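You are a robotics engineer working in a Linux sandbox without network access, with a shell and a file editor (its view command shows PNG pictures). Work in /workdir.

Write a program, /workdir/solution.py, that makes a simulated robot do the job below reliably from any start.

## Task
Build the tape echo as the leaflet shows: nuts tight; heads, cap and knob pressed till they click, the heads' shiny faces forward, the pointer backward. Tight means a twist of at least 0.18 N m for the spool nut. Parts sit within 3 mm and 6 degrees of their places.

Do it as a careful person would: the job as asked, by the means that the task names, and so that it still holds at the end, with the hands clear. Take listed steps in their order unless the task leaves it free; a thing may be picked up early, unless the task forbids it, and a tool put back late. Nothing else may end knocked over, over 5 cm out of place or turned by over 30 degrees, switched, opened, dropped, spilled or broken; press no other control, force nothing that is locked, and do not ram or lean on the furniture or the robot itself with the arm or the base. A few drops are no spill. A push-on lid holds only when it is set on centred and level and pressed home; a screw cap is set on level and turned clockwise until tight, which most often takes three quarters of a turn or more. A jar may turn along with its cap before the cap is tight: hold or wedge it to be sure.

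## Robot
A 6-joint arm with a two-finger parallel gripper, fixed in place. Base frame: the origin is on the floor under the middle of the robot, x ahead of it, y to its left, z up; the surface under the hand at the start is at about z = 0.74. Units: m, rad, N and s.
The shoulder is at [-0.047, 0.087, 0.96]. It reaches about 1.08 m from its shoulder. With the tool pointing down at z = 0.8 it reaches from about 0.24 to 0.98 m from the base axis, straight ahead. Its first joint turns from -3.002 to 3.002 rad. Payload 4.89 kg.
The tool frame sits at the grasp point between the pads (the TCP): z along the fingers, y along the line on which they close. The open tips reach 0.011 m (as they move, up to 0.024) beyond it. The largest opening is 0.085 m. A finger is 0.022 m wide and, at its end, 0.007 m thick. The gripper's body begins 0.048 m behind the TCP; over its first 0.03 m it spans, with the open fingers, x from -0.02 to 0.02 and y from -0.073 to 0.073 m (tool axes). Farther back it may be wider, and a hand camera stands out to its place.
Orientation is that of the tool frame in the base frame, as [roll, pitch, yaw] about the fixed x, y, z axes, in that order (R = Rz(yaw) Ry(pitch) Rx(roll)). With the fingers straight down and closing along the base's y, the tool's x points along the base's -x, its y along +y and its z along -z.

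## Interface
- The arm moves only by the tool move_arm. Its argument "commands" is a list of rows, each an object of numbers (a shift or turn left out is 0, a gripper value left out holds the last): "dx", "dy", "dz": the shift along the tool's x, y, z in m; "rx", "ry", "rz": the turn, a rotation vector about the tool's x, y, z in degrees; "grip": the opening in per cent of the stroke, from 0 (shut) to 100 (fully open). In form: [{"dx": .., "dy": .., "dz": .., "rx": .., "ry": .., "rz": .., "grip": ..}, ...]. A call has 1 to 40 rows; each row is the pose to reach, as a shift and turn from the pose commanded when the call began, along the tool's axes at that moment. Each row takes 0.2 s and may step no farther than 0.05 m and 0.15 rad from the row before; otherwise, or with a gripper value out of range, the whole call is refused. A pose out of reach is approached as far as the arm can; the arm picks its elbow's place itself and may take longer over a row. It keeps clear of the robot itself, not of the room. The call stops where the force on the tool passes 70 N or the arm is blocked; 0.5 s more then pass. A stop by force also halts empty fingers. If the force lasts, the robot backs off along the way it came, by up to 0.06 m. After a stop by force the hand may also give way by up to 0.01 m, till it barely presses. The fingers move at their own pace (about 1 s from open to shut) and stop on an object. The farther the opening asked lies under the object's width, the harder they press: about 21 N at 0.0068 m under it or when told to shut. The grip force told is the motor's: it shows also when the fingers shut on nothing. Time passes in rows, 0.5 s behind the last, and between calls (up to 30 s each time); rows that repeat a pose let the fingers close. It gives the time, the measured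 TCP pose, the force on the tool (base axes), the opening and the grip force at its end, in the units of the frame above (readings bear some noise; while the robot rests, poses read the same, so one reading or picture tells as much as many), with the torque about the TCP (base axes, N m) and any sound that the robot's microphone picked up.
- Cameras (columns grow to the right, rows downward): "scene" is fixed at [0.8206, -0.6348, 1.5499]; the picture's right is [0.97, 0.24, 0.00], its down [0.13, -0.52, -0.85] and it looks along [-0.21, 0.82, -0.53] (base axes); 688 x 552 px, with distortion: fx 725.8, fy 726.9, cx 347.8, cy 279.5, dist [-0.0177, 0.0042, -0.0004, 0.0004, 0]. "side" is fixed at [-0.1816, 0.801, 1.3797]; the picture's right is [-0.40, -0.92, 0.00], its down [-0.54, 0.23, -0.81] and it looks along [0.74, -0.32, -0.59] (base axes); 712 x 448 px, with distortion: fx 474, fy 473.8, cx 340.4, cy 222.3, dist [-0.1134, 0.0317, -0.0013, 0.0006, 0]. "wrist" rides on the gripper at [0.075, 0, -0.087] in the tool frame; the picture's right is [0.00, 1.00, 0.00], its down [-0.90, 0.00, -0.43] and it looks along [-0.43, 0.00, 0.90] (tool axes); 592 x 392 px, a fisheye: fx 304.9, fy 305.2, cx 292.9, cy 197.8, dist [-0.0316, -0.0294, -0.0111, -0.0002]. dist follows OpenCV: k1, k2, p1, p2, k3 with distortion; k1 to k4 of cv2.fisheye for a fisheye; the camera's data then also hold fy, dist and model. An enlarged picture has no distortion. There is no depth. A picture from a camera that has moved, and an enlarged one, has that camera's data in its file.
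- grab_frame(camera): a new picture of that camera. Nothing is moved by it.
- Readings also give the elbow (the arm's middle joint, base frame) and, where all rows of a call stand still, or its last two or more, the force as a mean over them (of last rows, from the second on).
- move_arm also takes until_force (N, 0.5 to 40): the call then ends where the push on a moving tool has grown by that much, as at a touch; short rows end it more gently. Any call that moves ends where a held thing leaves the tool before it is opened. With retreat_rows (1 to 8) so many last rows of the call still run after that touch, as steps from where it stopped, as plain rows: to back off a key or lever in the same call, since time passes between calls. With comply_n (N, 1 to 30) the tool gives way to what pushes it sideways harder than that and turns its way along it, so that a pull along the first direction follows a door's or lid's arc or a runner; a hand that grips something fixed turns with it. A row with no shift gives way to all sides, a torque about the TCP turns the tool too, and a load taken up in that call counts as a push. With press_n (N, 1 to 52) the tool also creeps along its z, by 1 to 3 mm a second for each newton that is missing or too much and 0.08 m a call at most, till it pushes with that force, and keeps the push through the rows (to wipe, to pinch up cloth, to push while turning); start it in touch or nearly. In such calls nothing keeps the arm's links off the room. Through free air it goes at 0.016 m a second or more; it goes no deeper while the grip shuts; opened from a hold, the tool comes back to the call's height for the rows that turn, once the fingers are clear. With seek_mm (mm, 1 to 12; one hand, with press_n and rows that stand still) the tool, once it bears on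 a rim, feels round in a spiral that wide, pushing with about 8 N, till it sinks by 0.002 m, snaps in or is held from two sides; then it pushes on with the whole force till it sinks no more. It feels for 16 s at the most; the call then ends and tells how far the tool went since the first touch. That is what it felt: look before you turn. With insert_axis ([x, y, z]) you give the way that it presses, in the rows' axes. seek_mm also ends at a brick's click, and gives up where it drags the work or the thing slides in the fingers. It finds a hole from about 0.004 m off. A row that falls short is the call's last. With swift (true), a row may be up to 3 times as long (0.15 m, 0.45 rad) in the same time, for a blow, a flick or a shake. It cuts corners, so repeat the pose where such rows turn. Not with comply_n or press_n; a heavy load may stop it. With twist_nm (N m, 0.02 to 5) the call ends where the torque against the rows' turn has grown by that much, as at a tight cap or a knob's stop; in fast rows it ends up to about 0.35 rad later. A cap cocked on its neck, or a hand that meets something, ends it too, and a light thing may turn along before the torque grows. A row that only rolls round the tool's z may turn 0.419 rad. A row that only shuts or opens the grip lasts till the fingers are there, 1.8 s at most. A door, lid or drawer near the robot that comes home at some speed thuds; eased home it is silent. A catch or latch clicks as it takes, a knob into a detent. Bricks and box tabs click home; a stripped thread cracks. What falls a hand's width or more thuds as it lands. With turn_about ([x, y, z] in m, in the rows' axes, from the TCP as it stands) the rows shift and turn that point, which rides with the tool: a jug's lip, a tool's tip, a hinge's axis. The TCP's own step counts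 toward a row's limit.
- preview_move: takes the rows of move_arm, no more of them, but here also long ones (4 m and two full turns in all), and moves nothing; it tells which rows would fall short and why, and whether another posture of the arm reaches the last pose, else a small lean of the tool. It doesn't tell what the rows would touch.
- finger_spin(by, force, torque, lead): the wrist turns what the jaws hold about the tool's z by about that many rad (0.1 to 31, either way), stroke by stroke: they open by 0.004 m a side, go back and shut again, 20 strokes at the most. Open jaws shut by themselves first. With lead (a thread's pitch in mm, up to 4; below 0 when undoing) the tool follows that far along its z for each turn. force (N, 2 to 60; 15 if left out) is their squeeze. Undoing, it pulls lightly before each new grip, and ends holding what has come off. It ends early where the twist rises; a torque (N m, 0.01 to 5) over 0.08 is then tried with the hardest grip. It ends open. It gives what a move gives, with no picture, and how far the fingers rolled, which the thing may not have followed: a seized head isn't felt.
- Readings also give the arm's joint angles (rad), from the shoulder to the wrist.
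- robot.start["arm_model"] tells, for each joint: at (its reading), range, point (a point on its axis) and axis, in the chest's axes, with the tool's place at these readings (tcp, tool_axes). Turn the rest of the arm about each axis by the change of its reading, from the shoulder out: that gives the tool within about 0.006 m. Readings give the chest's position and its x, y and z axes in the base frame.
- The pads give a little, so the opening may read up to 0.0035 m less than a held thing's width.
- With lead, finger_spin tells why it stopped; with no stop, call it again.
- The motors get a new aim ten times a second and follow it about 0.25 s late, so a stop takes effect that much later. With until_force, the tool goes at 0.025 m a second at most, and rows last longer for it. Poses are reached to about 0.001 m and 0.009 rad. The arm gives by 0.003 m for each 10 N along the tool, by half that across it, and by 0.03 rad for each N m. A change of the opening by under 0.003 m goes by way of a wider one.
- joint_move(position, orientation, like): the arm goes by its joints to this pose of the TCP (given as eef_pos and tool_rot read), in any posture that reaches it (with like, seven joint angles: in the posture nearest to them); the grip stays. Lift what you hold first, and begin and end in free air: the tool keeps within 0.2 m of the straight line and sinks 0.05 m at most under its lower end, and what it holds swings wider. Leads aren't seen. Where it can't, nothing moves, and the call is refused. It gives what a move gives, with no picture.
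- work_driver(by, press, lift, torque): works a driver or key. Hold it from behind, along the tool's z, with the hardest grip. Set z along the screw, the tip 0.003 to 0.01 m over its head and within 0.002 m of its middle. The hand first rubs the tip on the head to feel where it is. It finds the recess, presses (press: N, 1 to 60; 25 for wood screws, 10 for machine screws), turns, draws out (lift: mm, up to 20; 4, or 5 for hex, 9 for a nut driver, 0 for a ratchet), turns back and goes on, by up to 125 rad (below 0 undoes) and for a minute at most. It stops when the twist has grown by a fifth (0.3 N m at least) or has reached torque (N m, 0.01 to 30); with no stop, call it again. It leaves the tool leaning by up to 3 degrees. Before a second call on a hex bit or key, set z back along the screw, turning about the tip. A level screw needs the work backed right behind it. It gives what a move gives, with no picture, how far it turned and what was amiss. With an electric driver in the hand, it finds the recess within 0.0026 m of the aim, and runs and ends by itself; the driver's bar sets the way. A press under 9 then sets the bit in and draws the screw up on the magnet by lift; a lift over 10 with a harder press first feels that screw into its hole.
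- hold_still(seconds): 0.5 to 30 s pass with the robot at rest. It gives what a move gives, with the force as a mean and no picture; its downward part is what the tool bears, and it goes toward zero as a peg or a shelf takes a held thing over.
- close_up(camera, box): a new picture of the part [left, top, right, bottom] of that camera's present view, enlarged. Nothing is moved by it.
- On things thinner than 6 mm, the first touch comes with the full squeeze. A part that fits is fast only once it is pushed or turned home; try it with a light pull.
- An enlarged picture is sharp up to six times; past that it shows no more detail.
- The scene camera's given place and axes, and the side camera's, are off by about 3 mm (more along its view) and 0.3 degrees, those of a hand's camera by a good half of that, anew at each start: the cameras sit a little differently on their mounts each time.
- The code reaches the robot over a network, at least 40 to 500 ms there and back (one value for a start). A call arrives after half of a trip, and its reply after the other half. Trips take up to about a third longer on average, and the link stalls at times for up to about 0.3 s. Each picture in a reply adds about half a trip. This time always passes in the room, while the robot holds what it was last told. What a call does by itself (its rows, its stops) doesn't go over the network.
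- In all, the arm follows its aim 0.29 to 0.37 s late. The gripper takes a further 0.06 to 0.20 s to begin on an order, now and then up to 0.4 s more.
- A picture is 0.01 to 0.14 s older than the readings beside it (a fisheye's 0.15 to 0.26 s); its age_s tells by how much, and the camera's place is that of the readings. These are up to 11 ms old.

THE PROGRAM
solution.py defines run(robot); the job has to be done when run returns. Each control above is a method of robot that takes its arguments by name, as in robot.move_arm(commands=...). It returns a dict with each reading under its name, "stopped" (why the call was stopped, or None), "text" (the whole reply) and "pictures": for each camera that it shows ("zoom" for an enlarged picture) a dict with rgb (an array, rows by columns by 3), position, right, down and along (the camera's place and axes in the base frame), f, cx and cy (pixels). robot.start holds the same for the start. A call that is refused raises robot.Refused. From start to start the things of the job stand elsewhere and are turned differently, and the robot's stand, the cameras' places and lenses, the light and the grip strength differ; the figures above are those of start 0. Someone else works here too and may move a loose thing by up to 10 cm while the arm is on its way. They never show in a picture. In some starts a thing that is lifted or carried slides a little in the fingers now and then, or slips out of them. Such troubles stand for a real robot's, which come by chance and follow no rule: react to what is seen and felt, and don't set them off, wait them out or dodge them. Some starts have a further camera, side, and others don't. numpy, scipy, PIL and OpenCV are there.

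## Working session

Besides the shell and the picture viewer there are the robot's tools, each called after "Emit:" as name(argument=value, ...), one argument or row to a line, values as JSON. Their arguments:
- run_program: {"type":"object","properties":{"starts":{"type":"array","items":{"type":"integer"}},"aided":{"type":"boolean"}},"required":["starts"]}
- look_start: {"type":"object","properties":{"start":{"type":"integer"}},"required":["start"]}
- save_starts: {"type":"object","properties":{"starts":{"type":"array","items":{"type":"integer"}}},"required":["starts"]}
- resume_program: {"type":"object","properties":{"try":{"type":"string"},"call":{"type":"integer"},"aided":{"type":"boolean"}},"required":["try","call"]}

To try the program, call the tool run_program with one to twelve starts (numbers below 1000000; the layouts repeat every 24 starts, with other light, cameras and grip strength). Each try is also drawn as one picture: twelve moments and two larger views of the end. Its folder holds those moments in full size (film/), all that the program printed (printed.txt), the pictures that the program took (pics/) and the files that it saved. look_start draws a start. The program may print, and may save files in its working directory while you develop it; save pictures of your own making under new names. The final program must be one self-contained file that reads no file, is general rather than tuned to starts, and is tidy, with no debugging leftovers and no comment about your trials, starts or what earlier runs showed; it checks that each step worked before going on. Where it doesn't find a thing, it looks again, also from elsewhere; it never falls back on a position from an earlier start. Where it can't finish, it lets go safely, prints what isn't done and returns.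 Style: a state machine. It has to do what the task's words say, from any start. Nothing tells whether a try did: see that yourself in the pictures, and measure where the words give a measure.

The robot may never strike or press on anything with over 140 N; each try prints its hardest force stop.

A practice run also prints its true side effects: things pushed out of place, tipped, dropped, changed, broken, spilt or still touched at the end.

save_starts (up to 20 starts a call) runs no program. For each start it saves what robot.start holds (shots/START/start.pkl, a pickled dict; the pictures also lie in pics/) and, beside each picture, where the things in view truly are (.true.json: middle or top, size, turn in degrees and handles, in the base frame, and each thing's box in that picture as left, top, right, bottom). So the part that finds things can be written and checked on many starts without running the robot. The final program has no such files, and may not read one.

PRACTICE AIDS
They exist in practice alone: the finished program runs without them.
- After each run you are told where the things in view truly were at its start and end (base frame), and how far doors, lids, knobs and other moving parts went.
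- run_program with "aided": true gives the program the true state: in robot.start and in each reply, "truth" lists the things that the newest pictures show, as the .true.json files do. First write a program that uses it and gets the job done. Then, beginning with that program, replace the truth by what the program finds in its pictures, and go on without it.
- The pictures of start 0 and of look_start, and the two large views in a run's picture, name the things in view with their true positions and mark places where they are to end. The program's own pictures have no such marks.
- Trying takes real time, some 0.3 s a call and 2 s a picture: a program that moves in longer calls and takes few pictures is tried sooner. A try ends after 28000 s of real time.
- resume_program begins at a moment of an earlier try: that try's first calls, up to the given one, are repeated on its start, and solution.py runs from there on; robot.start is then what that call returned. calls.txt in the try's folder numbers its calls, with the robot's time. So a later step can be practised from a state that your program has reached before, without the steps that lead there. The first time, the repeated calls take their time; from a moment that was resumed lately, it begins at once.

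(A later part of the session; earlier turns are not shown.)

```bash
cd /workdir; cat src/40_parts.py src/45_search.py
```

```text
# ---------------------------------------------------------------- the parts

# Colours as the lowest and the highest (lightness, redness, blueness); see View.colours.
RED = (-2.0, 0.4, -0.25), (0.5, 1.3, 0.25)
YELLOW = (-1.5, -0.02, -1.5), (0.5, 0.25, -0.5)
GREEN = (-2.0, -0.8, -0.55), (0.2, -0.33, -0.08)
BLUE = (-1.6, -0.6, 0.28), (0.5, -0.12, 0.7)
BRASS = (-1.9, -0.12, -0.8), (0.7, 0.28, -0.22)
WHITE = (-0.55, -0.08, -0.1), (0.8, 0.12, 0.2)
METAL = (-1.0, -0.08, -0.06), (0.8, 0.1, 0.2)
DARK_INK = (-2.5, -0.08, -0.7), (-0.8, 0.2, 0.25)
PALE_INK = (-1.0, -0.12, -0.15), (0.8, 0.2, 0.2)
BLACK = (-2.5, -0.08, -0.15), (-0.85, 0.15, 0.25)
GLOSSY_BLACK = (-2.5, -0.08, -0.15), (-0.55, 0.15, 0.25)
MIRROR = (-1.3, -0.12, -0.15), (0.8, 0.15, 0.22)
ANY = (-9, -9, -9), (9, 9, 9)

LETTER_E = [[(-4.5, -5.5), (4.4, -5.5), (4.4, -3.6), (-2.2, -3.6), (-2.2, -0.95), (3.7, -0.95), (3.7, 0.95),
             (-2.2, 0.95), (-2.2, 3.6), (4.4, 3.6), (4.4, 5.5), (-4.5, 5.5)]]
LETTER_P = [[(-4.65, -5.5), (-2.35, -5.5), (-2.35, -1.6), (1.6, -1.6), (3.7, -0.6), (4.6, 2), (3.7, 4.6),
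             (1.6, 5.5), (-4.65, 5.5)], [(-2.35, 0.25), (1.2, 0.25), (2.3, 2), (1.2, 3.65), (-2.35, 3.65)]]
LETTER_R = [[(-4.5, -5.15), (-2.3, -5.15), (-2.3, -1.2), (0.2, -1.2), (2.4, -5.15), (4.9, -5.15), (2.3, -0.7),
             (4.2, 0.8), (4.2, 3.4), (1.8, 5.15), (-4.5, 5.15)],
            [(-2.3, 0.5), (1.1, 0.5), (2.1, 2), (1.1, 3.45), (-2.3, 3.45)]]
TURNED, FLIPPED = np.diag([-1.0, -1, 1]), np.diag([1.0, -1, -1])


def likeness(colours, span):
    """How well colours lie within a span (..., 2, 3), from 0 to 1."""
    excess = np.maximum(np.maximum(span[..., 0, :] - colours, colours - span[..., 1, :]), 0) / (0.3, 0.1, 0.12)
    return np.exp(-dot(excess, excess))


class Kind:
    """A sort of part: its shape (from the middle of its underside), its paint and its symmetry.

    `patches` are (colour, outline) on its flat faces, later ones over earlier ones. A `round_` kind looks
    the same at any turn about its axis; `same` is a half turn that leaves it as it was, and `twin` one
    that changes only its paint.
    """

    def __init__(self, name, colour, cylinders=(), boxes=(), patches=(), lines=(), round_=True, same=None,
                 twin=None, step=1.5):
        self.name, self.round, self.twin = name, round_, twin
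        self.same = np.array([np.eye(3)] + ([] if same is None else [same]))
        self.shape = Shape(cylinders, boxes, [outline for _, outline in patches] + list(lines), step)
        self.palette = list(dict.fromkeys([colour] + [paint for paint, _ in patches]))
        skin = self.shape.skin()
        self.hull = np.vstack([skin, self.shape.points])
        marks = [Shape(lines=[outline], step=0.5).points for _, outline in patches]
        marks = [np.stack(np.meshgrid(*(np.arange(low, high + 1e-6, 0.6 * step * MM) for low, high
                                        in zip(mark.min(0), mark.max(0)))), -1).reshape(-1, 3) for mark in marks]
        skin = np.vstack([skin[norm(skin[:, None] - self.shape.points).min(1) > 0.9 * step * MM], *marks])
        paint, keep = np.zeros(len(skin), int), np.ones(len(skin), bool)
        for patch, outline in patches:
            outline = np.array(outline)
            axis = np.ptp(outline, axis=0).argmin()
            flat = np.delete(outline, axis, 1).astype(np.float32)
            for i in np.flatnonzero(np.abs(skin[:, axis] / MM - outline[0, axis]) < 1):
                depth = cv2.pointPolygonTest(flat, tuple(np.delete(skin[i], axis) / MM), True)
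                paint[i] = self.palette.index(patch) if depth > 0 else paint[i]
                keep[i] &= abs(depth) > 0.5 and (depth < 0 or patch is not ANY)
        self.skin, self.paint = skin[keep], paint[keep]
        self.normals, self.palette = self.shape.normals(self.skin), np.array(self.palette)
        turns = spin(np.arange(0, 360, 10) * DEG)
        size = np.ptp(self.shape.bounds, axis=0)
        sides = swing(np.vstack([np.eye(3), -np.eye(3)])[np.tile(size < 3 * size.min(), 2)], UP)
        self.rests = self._distinct(turns @ sides[:, None])
        tilts = turn(np.array([0, 18, 34])[:, None, None] * DEG * turns[::3, :, 0])
        self.leanings = self._distinct(tilts[:, :, None] @ turns[::1 if same is not None else 2])

    def _distinct(self, rotations):
        kept = rotations.reshape(-1, 3, 3)[:1]
        for R in rotations.reshape(-1, 3, 3):
            if self.angle(kept, R).min() > 4 * DEG:
                kept = np.concatenate([kept, [R]])
        return kept

    def slant(self, a, b):
        """The least angle between the axes in two ways of standing (of `a` there may be many)."""
        return np.arccos(np.clip(dot((a[..., None, :, :] @ self.same)[..., 2], b[:, 2]).max(-1), -1, 1))

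    def angle(self, a, b):
        """The least angle between two ways of standing (of `a` there may be many)."""
        cosine = ((a[..., None, :, :] @ self.same * b).sum((-1, -2)).max(-1) - 1) / 2
        return self.slant(a, b) if self.round else np.arccos(np.clip(cosine, -1, 1))

    def leans(self, R):
        """Tells whether a way of standing is none of those on level ground."""
        rolls = len(self.shape.cylinders) and abs(R[2, 2]) < np.sin(3 * DEG)
        return np.abs(R[2]).max() < np.cos(3 * DEG) and not rolls

    def faces(self, eye, stride=1):
        """Tells which points of the skin face the eyes (..., 3) in the part's frame."""
        eye, skin = eye[..., None, :], self.skin[::stride]
        return (dot(unit(eye - skin), self.normals[::stride]) > 0.3) & ~self.shape.blocks(skin, eye)


def bore(radius, height):
    return [(ANY, circle(radius, 0)), (ANY, circle(radius, height))]


def head(name, colour, ink, letter):
    plate = [(x, -11.3, z) for x, z, _ in rectangle(0, 15.25, 12, 8.5)]
    strokes = [(paint, [(x, y, 21) for x, y in line + line[:1]]) for paint, line in zip((ink, colour), letter)]
    return Kind(name, colour, boxes=[((-8.95, -11, 0), (8.95, 11, 20.5))], round_=False, twin=Pose(R=TURNED),
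                patches=[(MIRROR, plate), *strokes, *((ANY, circle(2.1, 0, 0, y)) for y in (-5, 5))],
                lines=[rectangle(0, 0, 17.9, 22, 9.8)])


def spool(name, colour, core):
    return Kind(name, colour, [(29, 0, 1.8), (core, 1.8, 11.2), (29, 11.2, 13)], patches=bore(4.4, 13),
                same=FLIPPED, step=2.5)


ERASE = head("erase head", RED, PALE_INK, LETTER_E)
RECORD = head("record head", YELLOW, DARK_INK, LETTER_R)
PLAY = head("play head", GREEN, PALE_INK, LETTER_P)
COVER = Kind("head cover", BLACK, round_=False, same=TURNED, step=3,
             boxes=[((-45.5, -17, 20), (45.5, 17, 28))]
             + [((x, -17, 0), (x + 2, 17, 20)) for x in (-45.5, 43.5)]
             + [((x, -10, 0), (x + 15, 10, 3.3)) for x in (-60.5, 45.5)],
             patches=[(MIRROR, rectangle(0, 0, 74, 6, 28.2))]
             + [(ANY, circle(3.75, z, x)) for x in (-53, 53) for z in (0, 3.3)])
ROLLER = Kind("guide roller", WHITE, [(11, 0, 3), (9, 3, 14), (11, 14, 17)], patches=bore(3.4, 17), same=FLIPPED)
SLEEVE = Kind("capstan sleeve", BRASS, [(8, 0, 18)], patches=bore(3.4, 18), same=FLIPPED)
PINCH = Kind("pinch roller", BLACK, [(15.5, 0, 16)], same=FLIPPED,
             patches=[(METAL, circle(7, z)) for z in (0, 16)] + bore(3.4, 16))
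CAP = Kind("roller cap", MIRROR, [(9, 0, 11.6)], patches=[(ANY, circle(3.3, 0))])
FULL_SPOOL, EMPTY_SPOOL = spool("full spool", RED, 25), spool("empty spool", BLUE, 10)
NUT = Kind("spool nut", METAL, [(8, 0, 3), (13, 3, 12)], patches=bore(3.3, 12))
KNOB = Kind("speed knob", GLOSSY_BLACK, [(14, 0, 3), (11.8, 3, 17.5)], round_=False,
            patches=[(WHITE, rectangle(0, 6.65, 1.8, 11.7, 18)), (ANY, circle(3.3, 0))])


class Seat:
    """Where a part belongs, in mm in the deck's frame; at the height `entry` it meets the top of its post."""

    def __init__(self, kind, place, height, entry, clicks=False, screws=False):
        self.kind, self.clicks, self.screws = kind, clicks, screws
        self.place, self.entry = Pose(np.array([*place, height]) * MM), (entry - height) * MM
        self.name = f"{kind.name} at {place[0]}, {place[1]} mm on the deck"
        self.turns = (spin(np.arange(0, 360 if kind.round else 1, 10) * DEG)[:, None] @ kind.same).reshape(-1, 3, 3)


# The leaflet's steps, in their order.
SEATS = [*(Seat(kind, (x, -50), 0, 8.3, clicks=True) for kind, x in zip((ERASE, RECORD, PLAY), HEAD_X)),
         Seat(COVER, (-18, -50), 0, 13.5),
         *(Seat(ROLLER, place, 3.7, 26) for place in GUIDE_POSTS),
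         Seat(SLEEVE, CAPSTAN, 3.7, 26),
         Seat(PINCH, PINCH_POST, 3.7, 31),
         Seat(CAP, PINCH_POST, 22.5, 31, clicks=True),
         *(Seat(kind, place, 5, 32) for kind, place in zip((FULL_SPOOL, EMPTY_SPOOL), SPINDLES)),
         *(Seat(NUT, place, 18.5, 32, screws=True) for place in SPINDLES),
         Seat(KNOB, SHAFT, 3.7, 12, clicks=True)]


# ---------------------------------------------------------------- finding parts in pictures

REACHES = np.array([2.2, 1.5, 1.0, 0.7]) * MM
LEVEL, FREE = np.array([0, 0, 20, 200, 200, 0]), np.full(6, 0.3)
BELIEVED, SEEN = 0.33, 0.3
SEATED = 1.8 * MM
# By how many mm rounded edges make a part in the hand look farther away than it is.
LOOKS_FARTHER = {ERASE: 2.5, RECORD: 2.5, PLAY: 2.5, COVER: 3, CAP: 2.5, KNOB: 2}


class Part:
    """A part in some pose, weighed against views.

    `score` is the share of its edges and colours that they bear out; `weight`, which also grows with
    the length of these edges, decides between rival accounts of the same spot.
    """

    def __init__(self, kind, pose, views=()):
        self.kind, self.pose, self.score, self.weight = kind, pose, 0.0, 0.0
        if views:
            skin, matches, facing = pose(kind.skin), [], 0
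            for view in views:
                seen = kind.faces(pose.local(view.camera.p))
                matches.extend(likeness(view.colours(skin), kind.palette[kind.paint])[seen & view.shows(skin)])
                facing += seen.sum()
            distance = np.mean([norm(view.camera.p - pose.p) for view in views])
            slack, slant = 0.2 * MM + 0.0015 * distance, kind.slant(pose.R, np.eye(3))
            share, length = support(kind.shape, pose, views, slack)
            if slant > 45 * DEG:  # any straight edge of the bench has the flanks of a lying part, but not its ends
                share *= min(1, 0.3 + np.mean([evenness(kind.shape, pose, view, slack) for view in views]))
            self.score = share * np.sum(matches) / np.sqrt((len(matches) + 1) * (facing + 1))
            self.weight = self.score * length ** 0.25 * (1 if slant < 2 * DEG else 0.93)

    def middle(self):
        return self.pose(self.kind.shape.middle)

    def covers(self, points, margin):
        return self.kind.shape.distance(self.pose.local(points)).min() < margin

    def overlaps(self, other):
        apart = norm(self.middle() - other.middle())
        return apart < self.kind.shape.radius + other.kind.shape.radius and (
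            apart < 12 * MM or any(a.covers(b.pose(b.kind.hull), -2.5 * MM) for a, b in ((self, other), (other, self))))


def spots(view, deck, on_deck):
    """Places on the bench where the picture has edges in all directions, each as (strength, point)."""
    scale = view.scale(view.on_level(view.size / 2, deck.p[2] + BOARD_Z * MM))
    shrink = min(1.0, 1 / (MM * scale))
    tone = cv2.resize(view.tone, None, fx=shrink, fy=shrink, interpolation=cv2.INTER_AREA)
    dy, dx = np.gradient(cv2.GaussianBlur(tone, (0, 0), 0.7), axis=(0, 1))
    energy = dot(dx, dx) + dot(dy, dy) + 0.06 ** 2
    xx, xy, yy = (cv2.GaussianBlur(dot(a, b) / energy, (0, 0), 9) for a, b in ((dx, dx), (dx, dy), (dy, dy)))
    strength = (xx + yy) / 2 - np.hypot((xx - yy) / 2, xy)
    rows, columns = np.nonzero((strength == ndimage.maximum_filter(strength, 11)) & (strength > 0.045))
    pixels = (np.c_[columns, rows] + 0.5) / shrink
    points = view.on_level(pixels, deck.p[2] + (BOARD_Z + 4) * MM)
    high = view.on_level(pixels, deck.p[2] + 10 * MM)
    over_deck = floor_under(deck, high) > deck.p[2] - MM
    points[over_deck] = high[over_deck]
    good = on_bench(deck, points, 8 * MM) & view.shows(points, 8) & (on_deck | ~over_deck)
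    return list(zip((strength[rows, columns] * (1 - view.rim(points) ** 2 / 2))[good], points[good]))


def match(kind, view, point, rotations):
    """Slides the kind's outline and colours over the picture round a point, for each of the rotations.

    Gives for each rotation its best weight and where the part's middle then seems to be.
    """
    cell, body, shift = kind.shape.radius / 14, 15, 13
    way = point - view.camera.p
    frame = swing(view.camera.R[:, 2], unit(way)) @ view.camera.R
    axes = frame[:, :2]
    size = 2 * (body + shift) + 1
    ticks = (np.arange(2 * size) + 0.5 - size) * cell / 2
    grid = point + np.stack(np.meshgrid(ticks, ticks), -1) @ axes.T
    tone, colours = (cv2.resize(image.astype(np.float32), (size, size), interpolation=cv2.INTER_AREA)
                     for image in (view.sample(view.tone, view.project(grid)), view.colours(grid)))
    dy, dx = np.gradient(cv2.GaussianBlur(tone, (0, 0), 0.6), axis=(0, 1))
    slopes = np.array([norm(dy * np.cos(a) - dx * np.sin(a)) for a in np.arange(8) * np.pi / 8])
    slopes = np.maximum(slopes - np.roll(slopes, 4, 0), 0)
    maps = np.concatenate([slopes / (slopes + 0.05), likeness(colours, kind.palette[:, None, None])])
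    maps = np.where(view.shows(grid[::2, ::2]), maps, 0.35).astype(np.float32)
    windows = sliding_window_view(maps, (2 * shift + 1,) * 2, (1, 2)).reshape(-1, (2 * shift + 1) ** 2)

    eyes = kind.shape.middle - way @ rotations
    turned = rotations.swapaxes(1, 2) @ frame

    def slide(points, layers, seen):
        x, y, z = np.moveaxis((points - kind.shape.middle) @ turned, -1, 0)
        columns, rows = np.clip(np.rint([x, y] / (cell + cell * z / norm(way))).astype(int) + body, 0, 2 * body)
        cells = (layers * (2 * body + 1) + rows) * (2 * body + 1) + columns
        template = sparse.csr_matrix((np.ones(seen.sum(), np.float32), (np.nonzero(seen)[0], cells[seen])),
                                     (len(rotations), len(windows)))
        return template @ windows / (seen.sum(1)[:, None] + 1)

    points, tangents, seen = kind.shape.outline(eyes)
    scores = slide(points, np.rint(heading(tangents @ turned) * 8 / np.pi).astype(int) % 8, seen)
    scores *= slide(kind.skin[::3], 8 + kind.paint[::3], kind.faces(eyes, 3))
    rows, columns = np.divmod(scores.argmax(1), 2 * shift + 1)
    return (scores.max(1) * (seen.sum(1) * kind.shape.step) ** 0.25,
            point + (np.c_[columns, rows] - shift) * cell @ axes.T)


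class Footing:
    """What bears a leaning part: the table and the board's edge, or the deck's plate with its posts."""

    def __init__(self, kind, deck, point):
        self.hull, self.deck = kind.hull, deck
        self.levels = LEVELS[:1] if point[2] > deck.p[2] else LEVELS[1:]

    def contacts(self, pose):
        hull = self.deck.local(pose(self.hull))
        points = [hull[[level.distance(hull).argmin()]] for level in self.levels]
        return (self.deck(np.vstack(points)),
                np.vstack([level.normals(point) for level, point in zip(self.levels, points)]) @ self.deck.R.T,
                np.hstack([level.distance(point) for level, point in zip(self.levels, points)]))

    def bears(self, pose, slack):
        return np.abs(self.contacts(pose)[2]).max() < slack


def standing(kind, R, eye, through, deck, leaning):
    """The poses in which a part, turned by R and seen with its middle in one direction, rests on something."""
    hull = (kind.hull - kind.shape.middle) @ R.T
    low = hull[:, 2].min()
    feet, poses = hull[hull[:, 2] < low + 2.5 * MM], []
    for level in deck.p[2] + np.array([0, BOARD_Z, TABLE_Z]) * MM:
        middle = eye + (through - eye) * (level - low - eye[2]) / (through - eye)[2]
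        pose = Pose(middle - R @ kind.shape.middle, R)
        borne = feet[np.abs(floor_under(deck, middle + feet) - level) < MM]
        if not len(borne) or not on_bench(deck, middle + hull[::5], -2 * MM).all():
            continue
        if leaning:
            astride = R[2, 2] > 0.999 and len(borne) < len(feet) and not poses
            fitting = astride or Footing(kind, deck, middle).bears(pose, 7 * MM)
        else:
            balanced = (borne @ np.transpose(circle(1, 0))).max(0).min() > -4 * MM
            fitting = balanced and BENCH.distance(deck.local(middle + hull)).min() > -5 * MM
        poses += [pose] if fitting else []
    return poses


def refit(kind, pose, views, deck, leaning):
    """Fits a kind from a rough pose to the views that show it best; gives the outcome and its twin."""
    views = sorted(views, key=lambda view: view.rim(pose(kind.shape.middle)))[:5]
    seen = np.array([view.shows(pose(kind.hull[::20])).mean() for view in views])
    views = [view for view, share in zip(views, seen) if share > max(0.4, 0.8 * seen.max())][:3]
    if not views:
        return []
    reaches = np.r_[np.sqrt(kind.shape.radius * MM) * np.array([0.9, 0.6]), REACHES]
    if leaning:
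        footing = Footing(kind, deck, pose(kind.shape.middle))
        pose = fit(kind.shape, pose, views, np.repeat(reaches, (1, 2, 3, 2, 1, 1)), FREE, contacts=footing.contacts)
        if not footing.bears(pose, 3 * MM):
            return []
    else:
        pose = fit(kind.shape, pose, views, reaches, LEVEL)
    return [Part(kind, pose, views)] + ([] if kind.twin is None else [Part(kind, pose @ kind.twin, views)])


def accounts(kind, views, point, deck, leaning):
    """Yields lists of fitted parts of a kind that may lie at a point in the first view, the likeliest first."""
    rotations = kind.leanings if leaning else kind.rests
    weights, middles = match(kind, views[0], point, rotations)
    weights *= np.where(rotations[:, 2, 2] > 0.999, 1, 0.85)
    least, left = max(0.15, 0.65 * weights.max()), 3 + leaning if kind.round else 5
    for best in np.argsort(-weights)[:100]:
        poses = weights[best] > least and standing(kind, rotations[best], views[0].camera.p, middles[best], deck, leaning)
        if poses and left:
            left -= 1
            weights[kind.slant(rotations, rotations[best]) < (14 if leaning else 35) * DEG] = 0
            yield [part for pose in poses for part in refit(kind, pose, views, deck, leaning)]


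def recognise(kinds, views, point, deck, enough):
    """Accounts of what lies at a point in the first view, the best first.

    Leaning poses are tried at the edges of the board and on the deck, unless another has `enough` of a score.
    """
    ticks = np.arange(-12, 13) * MM
    colours = views[0].colours(point + np.stack(np.meshgrid(ticks, ticks, 0), -1)[:, :, 0])
    kinds = [kind for kind in kinds if (likeness(colours, kind.palette[0]) > 0.7).mean() > 0.08]
    around = floor_under(deck, point + np.array(circle(50, 0)) * MM)
    flat = np.ptp(around) == 0 and around[0] < deck.p[2]
    found = []
    for leaning in (False, True):
        if leaning and (flat or any(part.score > enough for part in found)):
            break
        sources = [accounts(kind, views, point, deck, leaning) for kind in kinds]
        firsts = [next(source, []) for source in sources]
        found += sum(firsts, [])
        least = 0.7 * max([0.2] + [part.weight for part in found])
        for source, first in zip(sources, firsts):
            if len(kinds) == 1 or any(part.weight > least for part in first):
                found += sum(source, [])
    return sorted(found, key=lambda part: -part.weight)


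def find_parts(wanted, views, deck, known=(), on_deck=False):
    """The parts of the wanted kinds (a list with repeats) in the views, other than the known ones."""
    seeds = sorted(((strength, point, view) for view in views for strength, point in spots(view, deck, on_deck)),
                   key=lambda seed: -seed[0])
    found, chosen, tried = [], [], []
    for _, point, view in seeds:
        sure = [part for part in chosen if part.score > 0.5]
        if len(sure) == len(wanted):
            break
        ray = point + np.linspace(-0.03, 0.03, 13)[:, None] * unit(point - view.camera.p)
        if any(part.covers(ray, 2 * MM) for part in [*sure, *known]) or sum(norm(point - p) < 12 * MM for p in tried) > 1:
            continue
        tried.append(point)
        found += recognise(dict.fromkeys(wanted), [view] + [v for v in views if v is not view], point, deck, 0.55)
        chosen, left = [], list(wanted)
        for part in sorted(found, key=lambda part: -part.weight):
            if part.score > BELIEVED and part.kind in left and not any(map(part.overlaps, [*chosen, *known])):
                chosen.append(part)
                left.remove(part.kind)
    return chosen


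def in_hand(kind, tool, hold, view):
    """A held part as a view shows it; `hold` is where it lay in the tool's frame, before it may have slid.

    One picture tells the distance only roughly, so a small shift across the fingers counts by half.
    """
    pose = tool @ hold
    middle = pose(kind.shape.middle)
    ray = unit(middle - view.camera.p)
    stiff = np.array([0.1, 5, 0.1, 100, 3, 0.3 if kind is KNOB else 100])

    def settled(shift, pitch):
        R = turn(pitch * DEG * tool.R[:, 1]) @ pose.R
        start = Pose(middle + shift * MM - R @ kind.shape.middle, R)
        return Part(kind, fit(kind.shape, start, [view], np.r_[3 * MM, REACHES], stiff, tool.R), [view])

    kept = max((settled(depth * ray, 0) for depth in (0, 3)), key=lambda part: part.score)
    slid = max((settled(tool.R @ (x, 0, z), pitch) for x, z, pitch in
                itertools.product((-5, -1, 3), (-3, 1, 5, 9), (-14, 0, 14))), key=lambda part: part.score)
    best = slid if slid.score > 1.15 * kept.score else kept
    shift = (best.middle() - middle - LOOKS_FARTHER.get(kind, 1) * MM * ray) @ tool.R
    shift -= np.clip(shift[0] / 2, -MM, MM) * (ray @ tool.R) / (ray @ tool.R[:, 0])
    best.pose = best.pose.moved(middle + tool.R @ (shift * (1, 0, 1)) - best.middle())
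    return best


def on_post(seat, deck, views):
    """The seat's part as views show it on its post, at any height and either way up."""
    kind, home = seat.kind, deck @ seat.place
    upside_down = Pose(2 * kind.shape.middle * UP, FLIPPED) if seat.screws else None
    starts = [home.moved(rise * UP) @ way for rise in np.arange(0, seat.entry + 3 * MM, 3 * MM)
              for way in (Pose(), kind.twin, upside_down) if way]
    stiff = np.array([40, 40, 0.3, 60, 60, 0.3])
    return max((Part(kind, fit(kind.shape, start, views, np.r_[3 * MM, REACHES], stiff), views) for start in starts),
               key=lambda part: part.score)


def sits(part, home, slack):
    """Tells whether a part is seen to stand as in its home pose, at most `slack` higher."""
    return (part.score >= SEEN and abs((part.middle() - home(part.kind.shape.middle))[2]) < slack
            and part.kind.angle(part.pose.R, home.R) < 4 * DEG)
```

```bash
cd /workdir; cat src/50_arm.py src/60_world.py src/65_grasps.py
```

```text
# ---------------------------------------------------------------- the arm and its hand

FULL_OPENING = 0.085
CAMERA = Pose([0.075, 0, -0.087], turn([0, -25.43 * DEG, 0]) @ spin(90 * DEG))
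GIVE = np.array([0.15, 0.15, 0.3]) * MM

# The hand as balls (x, y, z, radius) in mm: the body from the TCP, a finger from its pad's face and tip.
BODY_BALLS = [(0, 0, -85, 40), (0, -35, -85, 22), (0, 35, -85, 22), (0, 0, -125, 45), (0, 0, -165, 45),
              (0, 0, -205, 50), (85, 0, -98, 25), (58, 0, -115, 16),
              *((-46, y, z, 20) for y in (-8, 8) for z in (-88, -110))]
FINGER_BALLS = [*((x, y, z, 1) for x in (-10, -3.5, 3.5, 10) for y in (1, 6.5) for z in (-1, -8)),
                *((x, 1, z, 1) for x in (-10, 10) for z in (-16, -26, -36)),
                *((x, 9, z, 6) for x in (-3, 3) for z in (-10, -19, -28)),
                *((x, y, z, 11) for x in (-8, 8) for y, z in ((11, -44), (21, -52)))]


def tip_depth(gap):
    """How far the finger tips reach beyond the TCP at an opening."""
    return np.sqrt(0.0572 ** 2 - (gap / 2 - 0.0055) ** 2) - 0.0332


def hand_balls(gap, padding=0.0):
    """The hand's balls in the tool's frame; `padding` makes the fingers wider and thicker, not longer."""
    finger = np.array(FINGER_BALLS, float) * MM
    finger[:, 0] += padding * np.sign(finger[:, 0])
    finger[:, 1] += padding * (finger[:, 1] > 2 * MM)
    finger += [0, gap / 2, tip_depth(gap), 0]
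    knuckle = np.array([0, gap / 2 + 0.025, tip_depth(gap) - 0.051, 0.012])
    lever = np.array([0, 0.061, -0.063 - 0.28 * gap, 0.014])
    finger = np.vstack([finger, [knuckle + share * (lever - knuckle) for share in (0.35, 0.7, 1)]])
    return np.vstack([finger, finger * (1, -1, 1, 1), np.array(BODY_BALLS) * MM + [0, 0, 0, padding]])


def finger_shape(gap):
    """What the fingers hide from the hand's camera."""
    y, z = gap / 2 / MM, tip_depth(gap) / MM
    blocks = [(11.6, -0.2, 16, -40, 0.8), (21, -3, 45, -90, -35)]
    return Shape(boxes=[((-x, min(s * (y + a), s * (y + b)), z + c), (x, max(s * (y + a), s * (y + b)), z + d))
                        for x, a, b, c, d in blocks for s in (-1, 1)], edged=False)


def attitude(yaw, pitch):
    """Tool axes with the camera towards `yaw` and the fingers pitched away from the camera's side."""
    yaw, pitch = np.broadcast_arrays(yaw, pitch)
    return spin(yaw) @ turn(pitch[..., None] * [0, 1.0, 0]) @ np.diag([1.0, -1, -1])


def straight(start, end, step=0.04):
    """Poses on the straight way to the end, the end included."""
    twist = turn_of(start.R.T @ end.R)
    count = int(max(norm(end.p - start.p) / step, norm(twist) / 0.14)) + 1
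    return [Pose(start.p + (end.p - start.p) * t, start.R @ turn(twist * t))
            for t in np.arange(1, count + 1) / count]


class Kinematics:
    """Closed-form kinematics of the arm (elbow up), with lengths taken from the robot's own model."""

    def __init__(self, start):
        model = start["arm_model"]
        chest = Pose(start["chest position"], np.transpose(start["chest axes"]))
        points, axes = chest(model["point"]), np.array(model["axis"]) @ chest.R.T
        self.base = points[0]
        self.upper = norm(np.cross(points[3] - points[1], axes[1]))
        self.fore = norm(np.cross(points[4] - points[3], axes[1]))
        self.offset = (points[5] - points[0]) @ axes[1]
        self.wrist = abs((points[6] - points[5]) @ axes[5])
        self.hand = (chest(model["tcp"]) - points[5]) @ axes[6]
        self.limits = np.array(model["range"])[[0, 1, 3, 4, 5, 6]]

    def solve(self, p, R):
        """Joint angles (..., 6) for tool poses; NaN where a pose is out of reach."""
        x, z = R[..., 0], R[..., 2]
        w = p - self.hand * z - self.base
        with np.errstate(invalid="ignore", divide="ignore"):
            pan = heading(w) - np.arcsin(self.offset / norm(w[..., :2]))
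            out = np.stack([np.cos(pan), np.sin(pan), 0 * pan], -1)
            lean = np.arctan2(dot(z, out), -z[..., 2])
            a = dot(w, out) - self.wrist * np.cos(lean)
            b = w[..., 2] - self.wrist * np.sin(lean)
            elbow = np.arccos((a * a + b * b - self.upper ** 2 - self.fore ** 2) / (2 * self.upper * self.fore))
            lift = np.arctan2(a, b) - np.arctan2(self.fore * np.sin(elbow), self.upper + self.fore * np.cos(elbow))
            back = -(out * np.cos(lean)[..., None] + UP * np.sin(lean)[..., None])
            sway = np.arccos(dot(z, np.cross(UP, out)))
            roll = np.arctan2(dot(np.cross(back, x), z), dot(back, x))
        return np.stack([pan, lift, elbow, lift + elbow + lean, sway, roll], -1)

    def allows(self, q, bend=0.16):
        """Tells which joint angles keep off the joints' ends, the stretched elbow and the folded wrist."""
        return (((q > self.limits[:, 0] + 0.06) & (q < self.limits[:, 1] - 0.06)).all(-1) & (q[..., 2] > bend)
                & (q[..., 2] < 2.5) & (q[..., 3] < 3.0) & (np.abs(q[..., 4] - np.pi / 2) < 1.1))

    def chain(self, q):
        """Tool position, tool axes and points along the forearm and wrist for joint angles (..., 6)."""
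        pan, lift, elbow, pitch, sway, roll = (q[..., i, None] for i in range(6))
        out = np.concatenate([np.cos(pan), np.sin(pan), 0 * pan], -1)
        side = np.cross(UP, out)
        lean = pitch - lift - elbow
        back = -(out * np.cos(lean) + UP * np.sin(lean))
        z = (out * np.sin(lean) - UP * np.cos(lean)) * np.sin(sway) + side * np.cos(sway)
        x = back * np.cos(roll) + np.cross(z, back) * np.sin(roll)
        forearm = self.fore * (out * np.sin(lift + elbow) + UP * np.cos(lift + elbow))
        first = self.base + self.upper * (out * np.sin(lift) + UP * np.cos(lift)) + forearm
        second = first + self.offset * side
        last = second - self.wrist * back
        links = [first - share * forearm for share in (0, 0.25, 0.5)] + [(first + second) / 2, second, last]
        return last + self.hand * z, np.stack([x, np.cross(z, x), z], -1), np.stack(links, -2)

    def sweep(self, start, end):
        """Poses on the way by the joints to the end, the end included."""
        a, b = self.solve(start.p, start.R), self.solve(end.p, end.R)
        p, R, _ = self.chain(np.linspace(a, b, 201))
        effort = np.maximum(norm(np.diff(p, axis=0)) / 0.045, norm(turn_of(R[1:] @ R[:-1].swapaxes(1, 2))) / 0.14)
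        effort = np.r_[0, np.cumsum(effort + 1e-9)]
        shares = np.interp(np.linspace(0, effort[-1], int(effort[-1]) + 2), effort, np.linspace(0, 1, 201))
        p, R, _ = self.chain(a + shares[1:, None] * (b - a))
        return [Pose(*pose) for pose in zip(p, R)]


class Arm:
    """The robot's controls, with moves given as tool poses in the base frame."""

    def __init__(self, robot):
        self.robot = robot
        self.kinematics = Kinematics(robot.start)
        self.lens = robot.start["pictures"]["wrist"]
        self.heard = ""
        self._read(robot.start)
        self.aim, self.opening = self.pose, FULL_OPENING

    def _read(self, reply):
        self.pose = Pose(reply["eef_pos"], Rotation.from_euler("xyz", reply["tool_rot"]).as_matrix())
        self.force = np.array(reply.get("mean force", reply["ft_force"]), float)
        self.torque = np.array(reply["torque"], float)
        self.gap, self.squeeze, self.stopped = reply["finger_gap"], reply["gripper_force"], reply["stopped"]
        self.heard += str(reply.get("heard") or "")

    def joints(self):
        return self.kinematics.solve(self.aim.p, self.aim.R)

    def follow(self, poses, opening=None, rest=0, **options):
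        """Runs through the poses, rests for some rows and tells whether nothing stopped the tool.

        The fingers narrow before the way and widen after it.
        """
        old = self.opening
        new = old if opening is None else float(np.clip(opening, 0, FULL_OPENING))
        steps = [(self.aim, new)] * (new < old) + [(pose, min(old, new)) for pose in poses]
        steps += [([self.aim, *poses][-1], new)] * max(rest, new > old)
        for first in range(0, len(steps), 40):
            rows = []
            for pose, gap in steps[first:first + 40]:
                step = self.aim.inverse() @ pose
                values = np.round([*step.p, *turn_of(step.R) / DEG, gap / FULL_OPENING * 100], 6)
                rows.append(dict(zip(("dx", "dy", "dz", "rx", "ry", "rz", "grip"), map(float, values))))
            self._read(self.robot.move_arm(commands=rows, **options))
            self.opening = gap
            self._track(pose, "press_n" in options)
            if self.stopped:
                return False
        return True

    def _track(self, aim, crept=False):
        """Keeps `aim`, the pose that the next rows start from, in step with what the robot did."""
        loaded = norm(self.force) > 3
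        commanded = self.pose.p - loaded * self.pose.R @ (GIVE * (self.force @ self.pose.R))
        turned = norm(turn_of(aim.R.T @ self.pose.R)) > (0.05 if loaded else 0.012)
        shifted = self.stopped or crept or norm(commanded - aim.p) > 3 * MM
        self.aim = Pose(commanded if shifted else aim.p, self.pose.R if turned else aim.R)

    def move(self, goal, step=0.04, **options):
        return self.follow(straight(self.aim, goal, step), **options)

    def grip(self, opening):
        self.follow([], opening)

    def roll(self, angle, step=0.41, **options):
        """Turns the tool about its own axis and tells whether nothing stopped it."""
        count = int(abs(angle) / step) + 1
        rows = [{"rz": float(angle / DEG * (i + 1) / count)} for i in range(count)]
        self._read(self.robot.move_arm(commands=rows, **options))
        self._track(self.aim @ Pose(R=spin(angle)))
        return not self.stopped

    def press(self, force, **options):
        """Pushes with a force, then takes the load off again."""
        self.follow([], rest=8, press_n=force, **options)
        self.relax()

    def relax(self):
        if norm(self.force) > 3:
            self.move(Pose(self.pose.p, self.aim.R))

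    def settle(self, goal, slack):
        """Corrects the tool's place until it lies within the slack (for each base axis) of the goal."""
        for _ in range(3):
            miss = goal.p - self.pose.p
            if (np.abs(miss) <= slack).all():
                break
            self.aim = Pose(goal.p - 0.8 * miss, self.aim.R)
            self.move(goal)

    def close_up(self, point, radius):
        """An enlarged picture from the hand's camera of what lies within a radius of a point."""
        middle = (self.pose @ CAMERA).local(point)
        rim = middle + radius * np.array([(1, 0, 0), (0, 1, 0), (-1, 0, 0), (0, -1, 0)]) @ swing(UP, unit(middle)).T
        angle = np.arctan2(norm(rim[:, :2]), rim[:, 2])
        angle *= np.polyval([*self.lens["dist"][::-1], 1], angle ** 2)
        pixels = (self.lens["cx"], self.lens["cy"]) + self.lens["f"] * angle[:, None] * unit(rim[:, :2])
        size = np.array(self.lens["rgb"].shape[1::-1]) - 1
        low = np.clip(pixels.min(0), 0, size - 40)
        box = [int(value) for value in (*low, *np.clip(pixels.max(0), low + 40, size))]
        return self.robot.close_up(camera="wrist", box=box)["pictures"]["zoom"]


# ---------------------------------------------------------------- room to move

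FAR = 0.03
SIGHT = turn([0, -9 * DEG, 0]) @ UP


class World:
    """The deck's place and the things on the bench; finds ways for the arm that touch none of them."""

    def __init__(self, kinematics, deck):
        self.kinematics = kinematics
        self.deck = deck
        self.loose, self.fitted = [], []

    def at(self, x, y, z):
        """A point given in mm in the deck's frame."""
        return self.deck(np.array([x, y, z]) * MM)

    def fixtures(self):
        return [(BENCH, self.deck), (POSTS, self.deck), (LEAFLET, self.deck @ LEAFLET_FOOT), (ROOM, self.deck)]

    def bodies(self, without=None):
        return self.fixtures() + [(part.kind.shape, part.pose) for part in self.loose + self.fitted
                                  if part is not without]

    def room(self, centres, radii, without=None):
        """The least gap between balls (..., balls, 3) and the things around, up to FAR."""
        points, radii = centres.reshape(-1, 3), np.broadcast_to(radii, centres.shape[:-1]).ravel()
        lows, highs = points.T - radii - FAR, points.T + radii + FAR
        gaps = np.full(len(points), FAR)
        for shape, pose in self.bodies(without):
            corners = pose(shape.corners)
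            low, high = corners.min(0), corners.max(0)
            near = np.flatnonzero((lows[2] < high[2]) & (lows[0] < high[0]) & (highs[0] > low[0])
                                  & (lows[1] < high[1]) & (highs[1] > low[1]))
            if len(near):
                gaps[near] = np.minimum(gaps[near], shape.distance(pose.local(points[near])) - radii[near])
        return gaps.reshape(centres.shape[:-1]).min(-1)

    def clearance(self, p, R, balls, without=None):
        """The room left by the arm and the hand's balls at many tool poses; -1 where out of reach."""
        q = self.kinematics.solve(p, R)
        reached = self.kinematics.allows(q)
        result = np.full(len(p), -1.0)
        centres = p[reached, None] + balls[:, :3] @ R[reached].swapaxes(1, 2)
        result[reached] = np.minimum(self.room(centres, balls[:, 3], without),
                                     self.room(self.kinematics.chain(q[reached])[2], 0.07))
        return result

    def raised(self, pose, height, inward):
        """The pose lifted to a height over the plate and drawn towards the robot until it is in reach."""
        home = unit((self.kinematics.base - pose.p) * (1, 1, 0))
        up = UP * max(0.0, self.deck.p[2] + height - pose.p[2])
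        for pull in np.arange(inward, 0.4, 0.015):
            if self.kinematics.allows(self.kinematics.solve(pose.p + up + pull * home, pose.R), 0.22):
                return pose.moved(up + pull * home)
        return pose

    def route(self, start, goal, balls, without=None):
        """Poses that lead clear of everything from the start to the goal, or None."""
        for height, inward in ((-1, 0), (0.07, 0), (0.1, 0), (0.14, 0), (0.14, 0.06), (0.2, 0.12), (0.25, 0.25)):
            first, second = self.raised(start, height, inward), self.raised(goal, height, inward)
            if not np.isfinite([self.kinematics.solve(end.p, end.R) for end in (first, second)]).all():
                continue
            way = self.kinematics.sweep(first, second)
            if norm(first.p - start.p) > MM:
                way = straight(start, first, 0.03) + [first] + way
            if norm(second.p - goal.p) > MM:
                way = way + [second] + straight(second, goal, 0.03)
            fine = [start] + [pose for a, b in zip([start] + way, way) for pose in straight(a, b, 0.012)]
            p, R = np.array([pose.p for pose in fine]), np.array([pose.R for pose in fine])
            room = self.clearance(p, R, balls, without)
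            wanted = np.minimum(room[0] + 0.25 * norm(p - p[0]), room[-1] + 0.25 * norm(p - p[-1]))
            if room[-1] > 0 and (room >= np.minimum(wanted, 0.014) - MM).all():
                return way
        return None

    def viewpoints(self, point, distance, side, q, balls):
        """Tool poses from which the hand's camera sees a point from about that side, the best first."""
        pitches = np.array([-23, -9, 5, 18, 32, 45]) * DEG
        R = attitude(np.arange(0, 360, 15)[:, None] * DEG, pitches).reshape(-1, 3, 3)
        eyes = point - distance * R @ SIGHT
        p = eyes - R @ CAMERA.p
        good = self.clearance(p, R, balls) > 0.02
        for shape, pose in self.fixtures()[::2]:
            good &= ~shape.blocks(pose.local(point + 0 * eyes + 0.01 * UP), pose.local(eyes))
        cost = 5 * norm(unit(eyes - point) - unit(side)) + 0.4 * np.abs(self.kinematics.solve(p, R) - q).max(-1)
        return [Pose(p[i], R[i]) for i in np.argsort(cost) if good[i]]


# ---------------------------------------------------------------- choosing grasps

STANDOFF = 0.05
PAD = 11 * MM
FLOPS = np.arange(0, 41, 5) * DEG

# Ways of fitting the hand in, the roomiest first: (gap at each finger, padding, least room), in mm.
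ROOMY, SNUG, TIGHT, GRAZING = np.array([(6, 3, 3), (4, 1, 2.5), (2.5, 0, 1.5), (2.5, 0, 0.3)]) * MM


class Grasp:
    """A tool pose on a part. A `direct` grasp takes it to its seat, any other to a place for a new grasp."""

    def __init__(self, tool, part, width, opening, direct):
        self.tool, self.width, self.opening, self.direct = tool, width, opening, direct
        self.hold = tool.inverse() @ part.pose


def backed(pose, distance=STANDOFF):
    return pose.moved(-distance * pose.R[:, 2])


def pinches(kind):
    """Yields the ways of closing on a kind: tool axes, middle and (x, half width, z) of the points of touch."""
    shape = kind.shape
    if len(shape.cylinders):
        touch = np.array([(0, r, shape.middle[2] - z) for r, low, high, _, _ in shape.cylinders
                          for z in np.linspace(low, high, int((high - low) / MM) + 1)])
        for angle in np.arange(0, 360, 10) * DEG:
            yield spin(angle) @ FLIPPED, shape.middle, touch
    else:
        low, high = shape.boxes[0]
        for axes in [*spin(np.arange(4) * 90 * DEG) @ FLIPPED, turn([90 * DEG, 0, 0]), turn([-90 * DEG, 0, 0])]:
            x, y, z = np.abs((high - low) / 2 @ axes)
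            if y < 0.035:
                touch = itertools.product(np.arange(MM - x, x, 2 * MM), [y], np.arange(MM - z, z, 2 * MM))
                yield axes, (low + high) / 2, np.array(list(touch))


def candidates(part):
    """All grasps from above that take a part well: tool places, tool axes, widths, widest widths and costs."""
    pitches = turn(np.arange(0, 360, 5)[:, None] * DEG * [0, 1, 0])
    across, along = [0, 3, -3, 6, -6, 10, -10, 20, -20], np.arange(-15, 6.1, 1.25)
    offsets = np.array(list(itertools.product(across, [0], along))) * MM
    found = []
    for axes, middle, touch in pinches(part.kind):
        R = part.pose.R @ axes @ pitches
        for i in np.flatnonzero((R[:, 2, 2] < -0.35) & (np.abs(R[:, 2, 1]) < 0.6)):
            x, half, z = np.moveaxis(touch @ pitches[i] + offsets[:, None], -1, 0)
            inside = np.minimum(PAD - np.abs(x), -z)
            width = 2 * np.where(inside > -1.2 * MM, half, 0).max(1)
            held = (np.clip(inside / (6 * MM), 0, 1) * (2 * half > width[:, None] - 1e-4)).sum(1)
            good = (held > 0) & ((inside > 2 * MM) & (2 * half > width[:, None] - 1e-4)).any(1)
            place = offsets[good] + tip_depth(width[good])[:, None] * UP
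            found.append((part.pose(middle) - place @ R[i].T, np.tile(R[i], (good.sum(), 1, 1)), width[good],
                          np.full(good.sum(), 2 * half.max()), held[good], offsets[good]))
    p, R, width, widest, held, offsets = map(np.concatenate, zip(*found))
    lean = np.arccos(np.minimum(-R[:, 2, 2], 1))
    cost = 1.5 * (1 - held / held.max()) + 150 * np.abs(offsets[:, 0]) - 5 * offsets[:, 2] + lean / 3 + lean ** 2 / 2
    return p, R, width, widest, cost


def set_down_ways(part, p, R, width):
    """For grasps (p, R): the direction in the tool's frame to turn upward for setting the part down, and the
    angle through which it then still has to tip by itself (infinite where the hand would meet the table).

    A part that is upside down is first laid on its side.
    """
    axis = part.pose.R[:, 2] @ R
    size = np.ptp(part.kind.shape.bounds, axis=0)
    if part.kind.slant(part.pose.R, np.eye(3)) > 125 * DEG:
        side = unit(np.cross(axis, [0, 1, 0]))
        aims, most = [side, -side], 16 * DEG
    else:
        aims, most = [axis * same[2, 2] for same in part.kind.same], 0.75 * np.arctan2(size[:2].min(), size[2])
    balls = hand_balls(np.median(width), 2 * MM)
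    hull = (part.pose(part.kind.shape.points[::3]) - p[:, None]) @ R
    ups, flops = np.zeros_like(p), np.full(len(p), np.inf)
    for flop, aim in itertools.product(FLOPS[FLOPS < most][::-1], aims):
        up = np.cos(flop) * aim + np.sin(flop) * unit(aim * aim[:, 2:] - UP)
        room = (up @ balls[:, :3].T - balls[:, 3]).min(1) - dot(hull, up[:, None]).min(1)
        good = (room > 2.5 * MM) & (up[:, 2] < -0.5)
        ups[good], flops[good] = up[good], flop
    return ups, flops


def hand_room(world, p, R, width, opening, padding, without):
    """The least room for the hand at tool poses: shut, open, and on its way there along the fingers."""
    room = np.full(len(p), FAR)
    for gap, back in ((width, 0), (opening, 0), (opening, 0.3 * STANDOFF), (opening, STANDOFF)):
        rest = np.flatnonzero(room > 0)
        room[rest] = np.minimum(room[rest], world.clearance(p[rest] - back * R[rest, :, 2], R[rest],
                                                            hand_balls(gap, padding), without))
    return room


def seatings(world, seat, part, hold, width, q):
    """Poses of a held part in its seat that leave room for the hand, the best first."""
    seated = world.deck @ seat.place
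    poses = [Pose(seated(part.kind.shape.middle - R @ part.kind.shape.middle), seated.R @ R) for R in seat.turns]
    tools = [pose @ hold.inverse() for pose in poses]
    p, R = np.array([tool.p for tool in tools]), np.array([tool.R for tool in tools])
    shut = hand_room(world, p, R, width, width + 8 * MM, 0, part)
    room = hand_room(world, p, R, width, width + 8 * MM, 4 * MM, part) + shut
    joints = world.kinematics.solve(p, R)
    cost = 0.1 * np.abs(joints - q).max(-1) - 150 * np.minimum(room, 8 * MM) + np.maximum(np.abs(joints[:, 5]) - 2.7, 0)
    return [poses[i] for i in np.argsort(cost) if shut[i] > MM]


def resting_places(world, part, hold, width, q):
    """Tool poses that set a held part down on a free spot within easy reach, the best first."""
    tool = part.pose @ hold.inverse()
    (up,), (flop,) = set_down_ways(part, tool.p[None], tool.R[None], np.array([width]))
    up = up if np.isfinite(flop) else -UP
    spots = np.array([world.at(x, y, 0) for x in range(-420, 421, 30) for y in range(-260, 61, 20)])
    spots[:, 2] = floor_under(world.deck, spots)
    rings = spots[:, None] + np.array(circle(part.kind.shape.radius / MM + 30, 0)) * MM
    flat = (floor_under(world.deck, rings) == spots[:, 2:]).all(1) & (spots[:, 2] < world.deck.p[2])
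    free = np.full(len(spots), 0.2)
    for other in world.loose:
        if other is not part:
            free = np.minimum(free, other.kind.shape.distance(other.pose.local(spots)) - part.kind.shape.radius)
    reach = norm((spots - world.kinematics.base)[:, :2])
    cost = norm(spots - part.pose.p) + 0.5 * norm(spots - world.deck.p) - 4 * np.minimum(free, 0.06)
    spots = spots[[i for i in np.argsort(cost) if flat[i] and free[i] > 0.025 and 0.36 < reach[i] < 0.85][:25]]
    R = spin(np.arange(0, 360, 20) * DEG) @ swing(up, UP)
    lowest = (hold(part.kind.hull) @ up).min()
    p = spots[:, None] - R @ (hold(part.kind.shape.middle) + (lowest - hold(part.kind.shape.middle) @ up) * up)
    rank = np.repeat(np.arange(len(spots)), len(R))
    p, R = p.reshape(-1, 3), np.tile(R, (len(spots), 1, 1))
    room = hand_room(world, p + 4 * MM * UP, R, width, width + 12 * MM, 2 * MM, part)
    cost = 0.03 * rank + 0.2 * np.abs(world.kinematics.solve(p, R) - q).max(-1) - 100 * np.minimum(room, 6 * MM)
    return [Pose(p[i], R[i]) for i in np.argsort(cost) if room[i] > 0]


def grasps(world, part, seat, q, failed=()):
    """Yields grasps for a part, the best first; with no seat, only those that set it down elsewhere.

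    Grasps like the `failed` ones come late.
    """
    found = candidates(part)
    rough = hand_balls(found[2].min())
    possible = world.clearance(*found[:2], rough[(rough[:, 3] > 0.03) | (rough[:, 2] > 0.018)][::2], part) > -MM
    if not possible.any():
        return
    p, R, width, widest, cost = (values[possible] for values in found)
    joints = world.kinematics.solve(p, R)
    cost += 0.08 * np.abs(joints - q).max(-1) + np.maximum(np.abs(joints[:, 5]) - 2.7, 0)
    for grasp in failed:
        cost += 1.5 * (np.abs(R[:, :, 1] @ grasp.tool.R[:, 1]) > 0.9) * (R[:, :, 2] @ grasp.tool.R[:, 2] > 0.97)
    eyes = p + R @ (CAMERA.p - STANDOFF * UP)
    for shape, pose in world.fixtures()[::2]:
        cost += 2 * shape.blocks(pose.local(part.middle() + 0 * eyes), pose.local(eyes))
    axes = part.pose.R.T @ R
    skew = np.arccos(np.clip((-axes[:, 2, 2, None] * part.kind.same[:, 2, 2]).max(1), -1, 1))
    upright = part.kind.slant(part.pose.R, np.eye(3)) < 3 * DEG
    costs = {True: np.full(len(p), np.inf)}
    if seat and (upright or not (seat.clicks or seat.screws)):
        square = (np.abs(axes[:, 1, 1]) > 0.99) | bool(len(part.kind.shape.cylinders))
        costs[True] = np.where(square & (skew < (1 if seat.screws else 11) * DEG), cost + 6 * skew, np.inf)
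    for direct, (gap, padding, least) in ((True, ROOMY), (True, SNUG), (False, ROOMY), (False, SNUG),
                                          (True, TIGHT), (False, TIGHT), (False, GRAZING)):
        if direct not in costs:
            costs[direct] = cost + 4 * set_down_ways(part, p, R, width)[1]
        order = np.argsort(costs[direct])[:np.isfinite(costs[direct]).sum()]
        failures = 0
        for chunk in np.array_split(order, len(order) // 400 + 1):
            room = np.zeros(len(p))
            for shut, wide in set(zip(width[chunk], widest[chunk])):
                some = chunk[(width[chunk] == shut) & (widest[chunk] == wide)]
                room[some] = hand_room(world, p[some], R[some], shut, wide + 2 * gap, padding, part)
            for i in chunk[room[chunk] > least - 1e-5]:
                grasp = Grasp(Pose(p[i], R[i]), part, width[i], widest[i] + 2 * gap, direct)
                if (seatings(world, seat, part, grasp.hold, width[i], q) if direct else
                        resting_places(world, part, grasp.hold, width[i], q)):
                    yield grasp
                failures += 1
                if failures > 60:
                    break
            if failures > 60:
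                break
```

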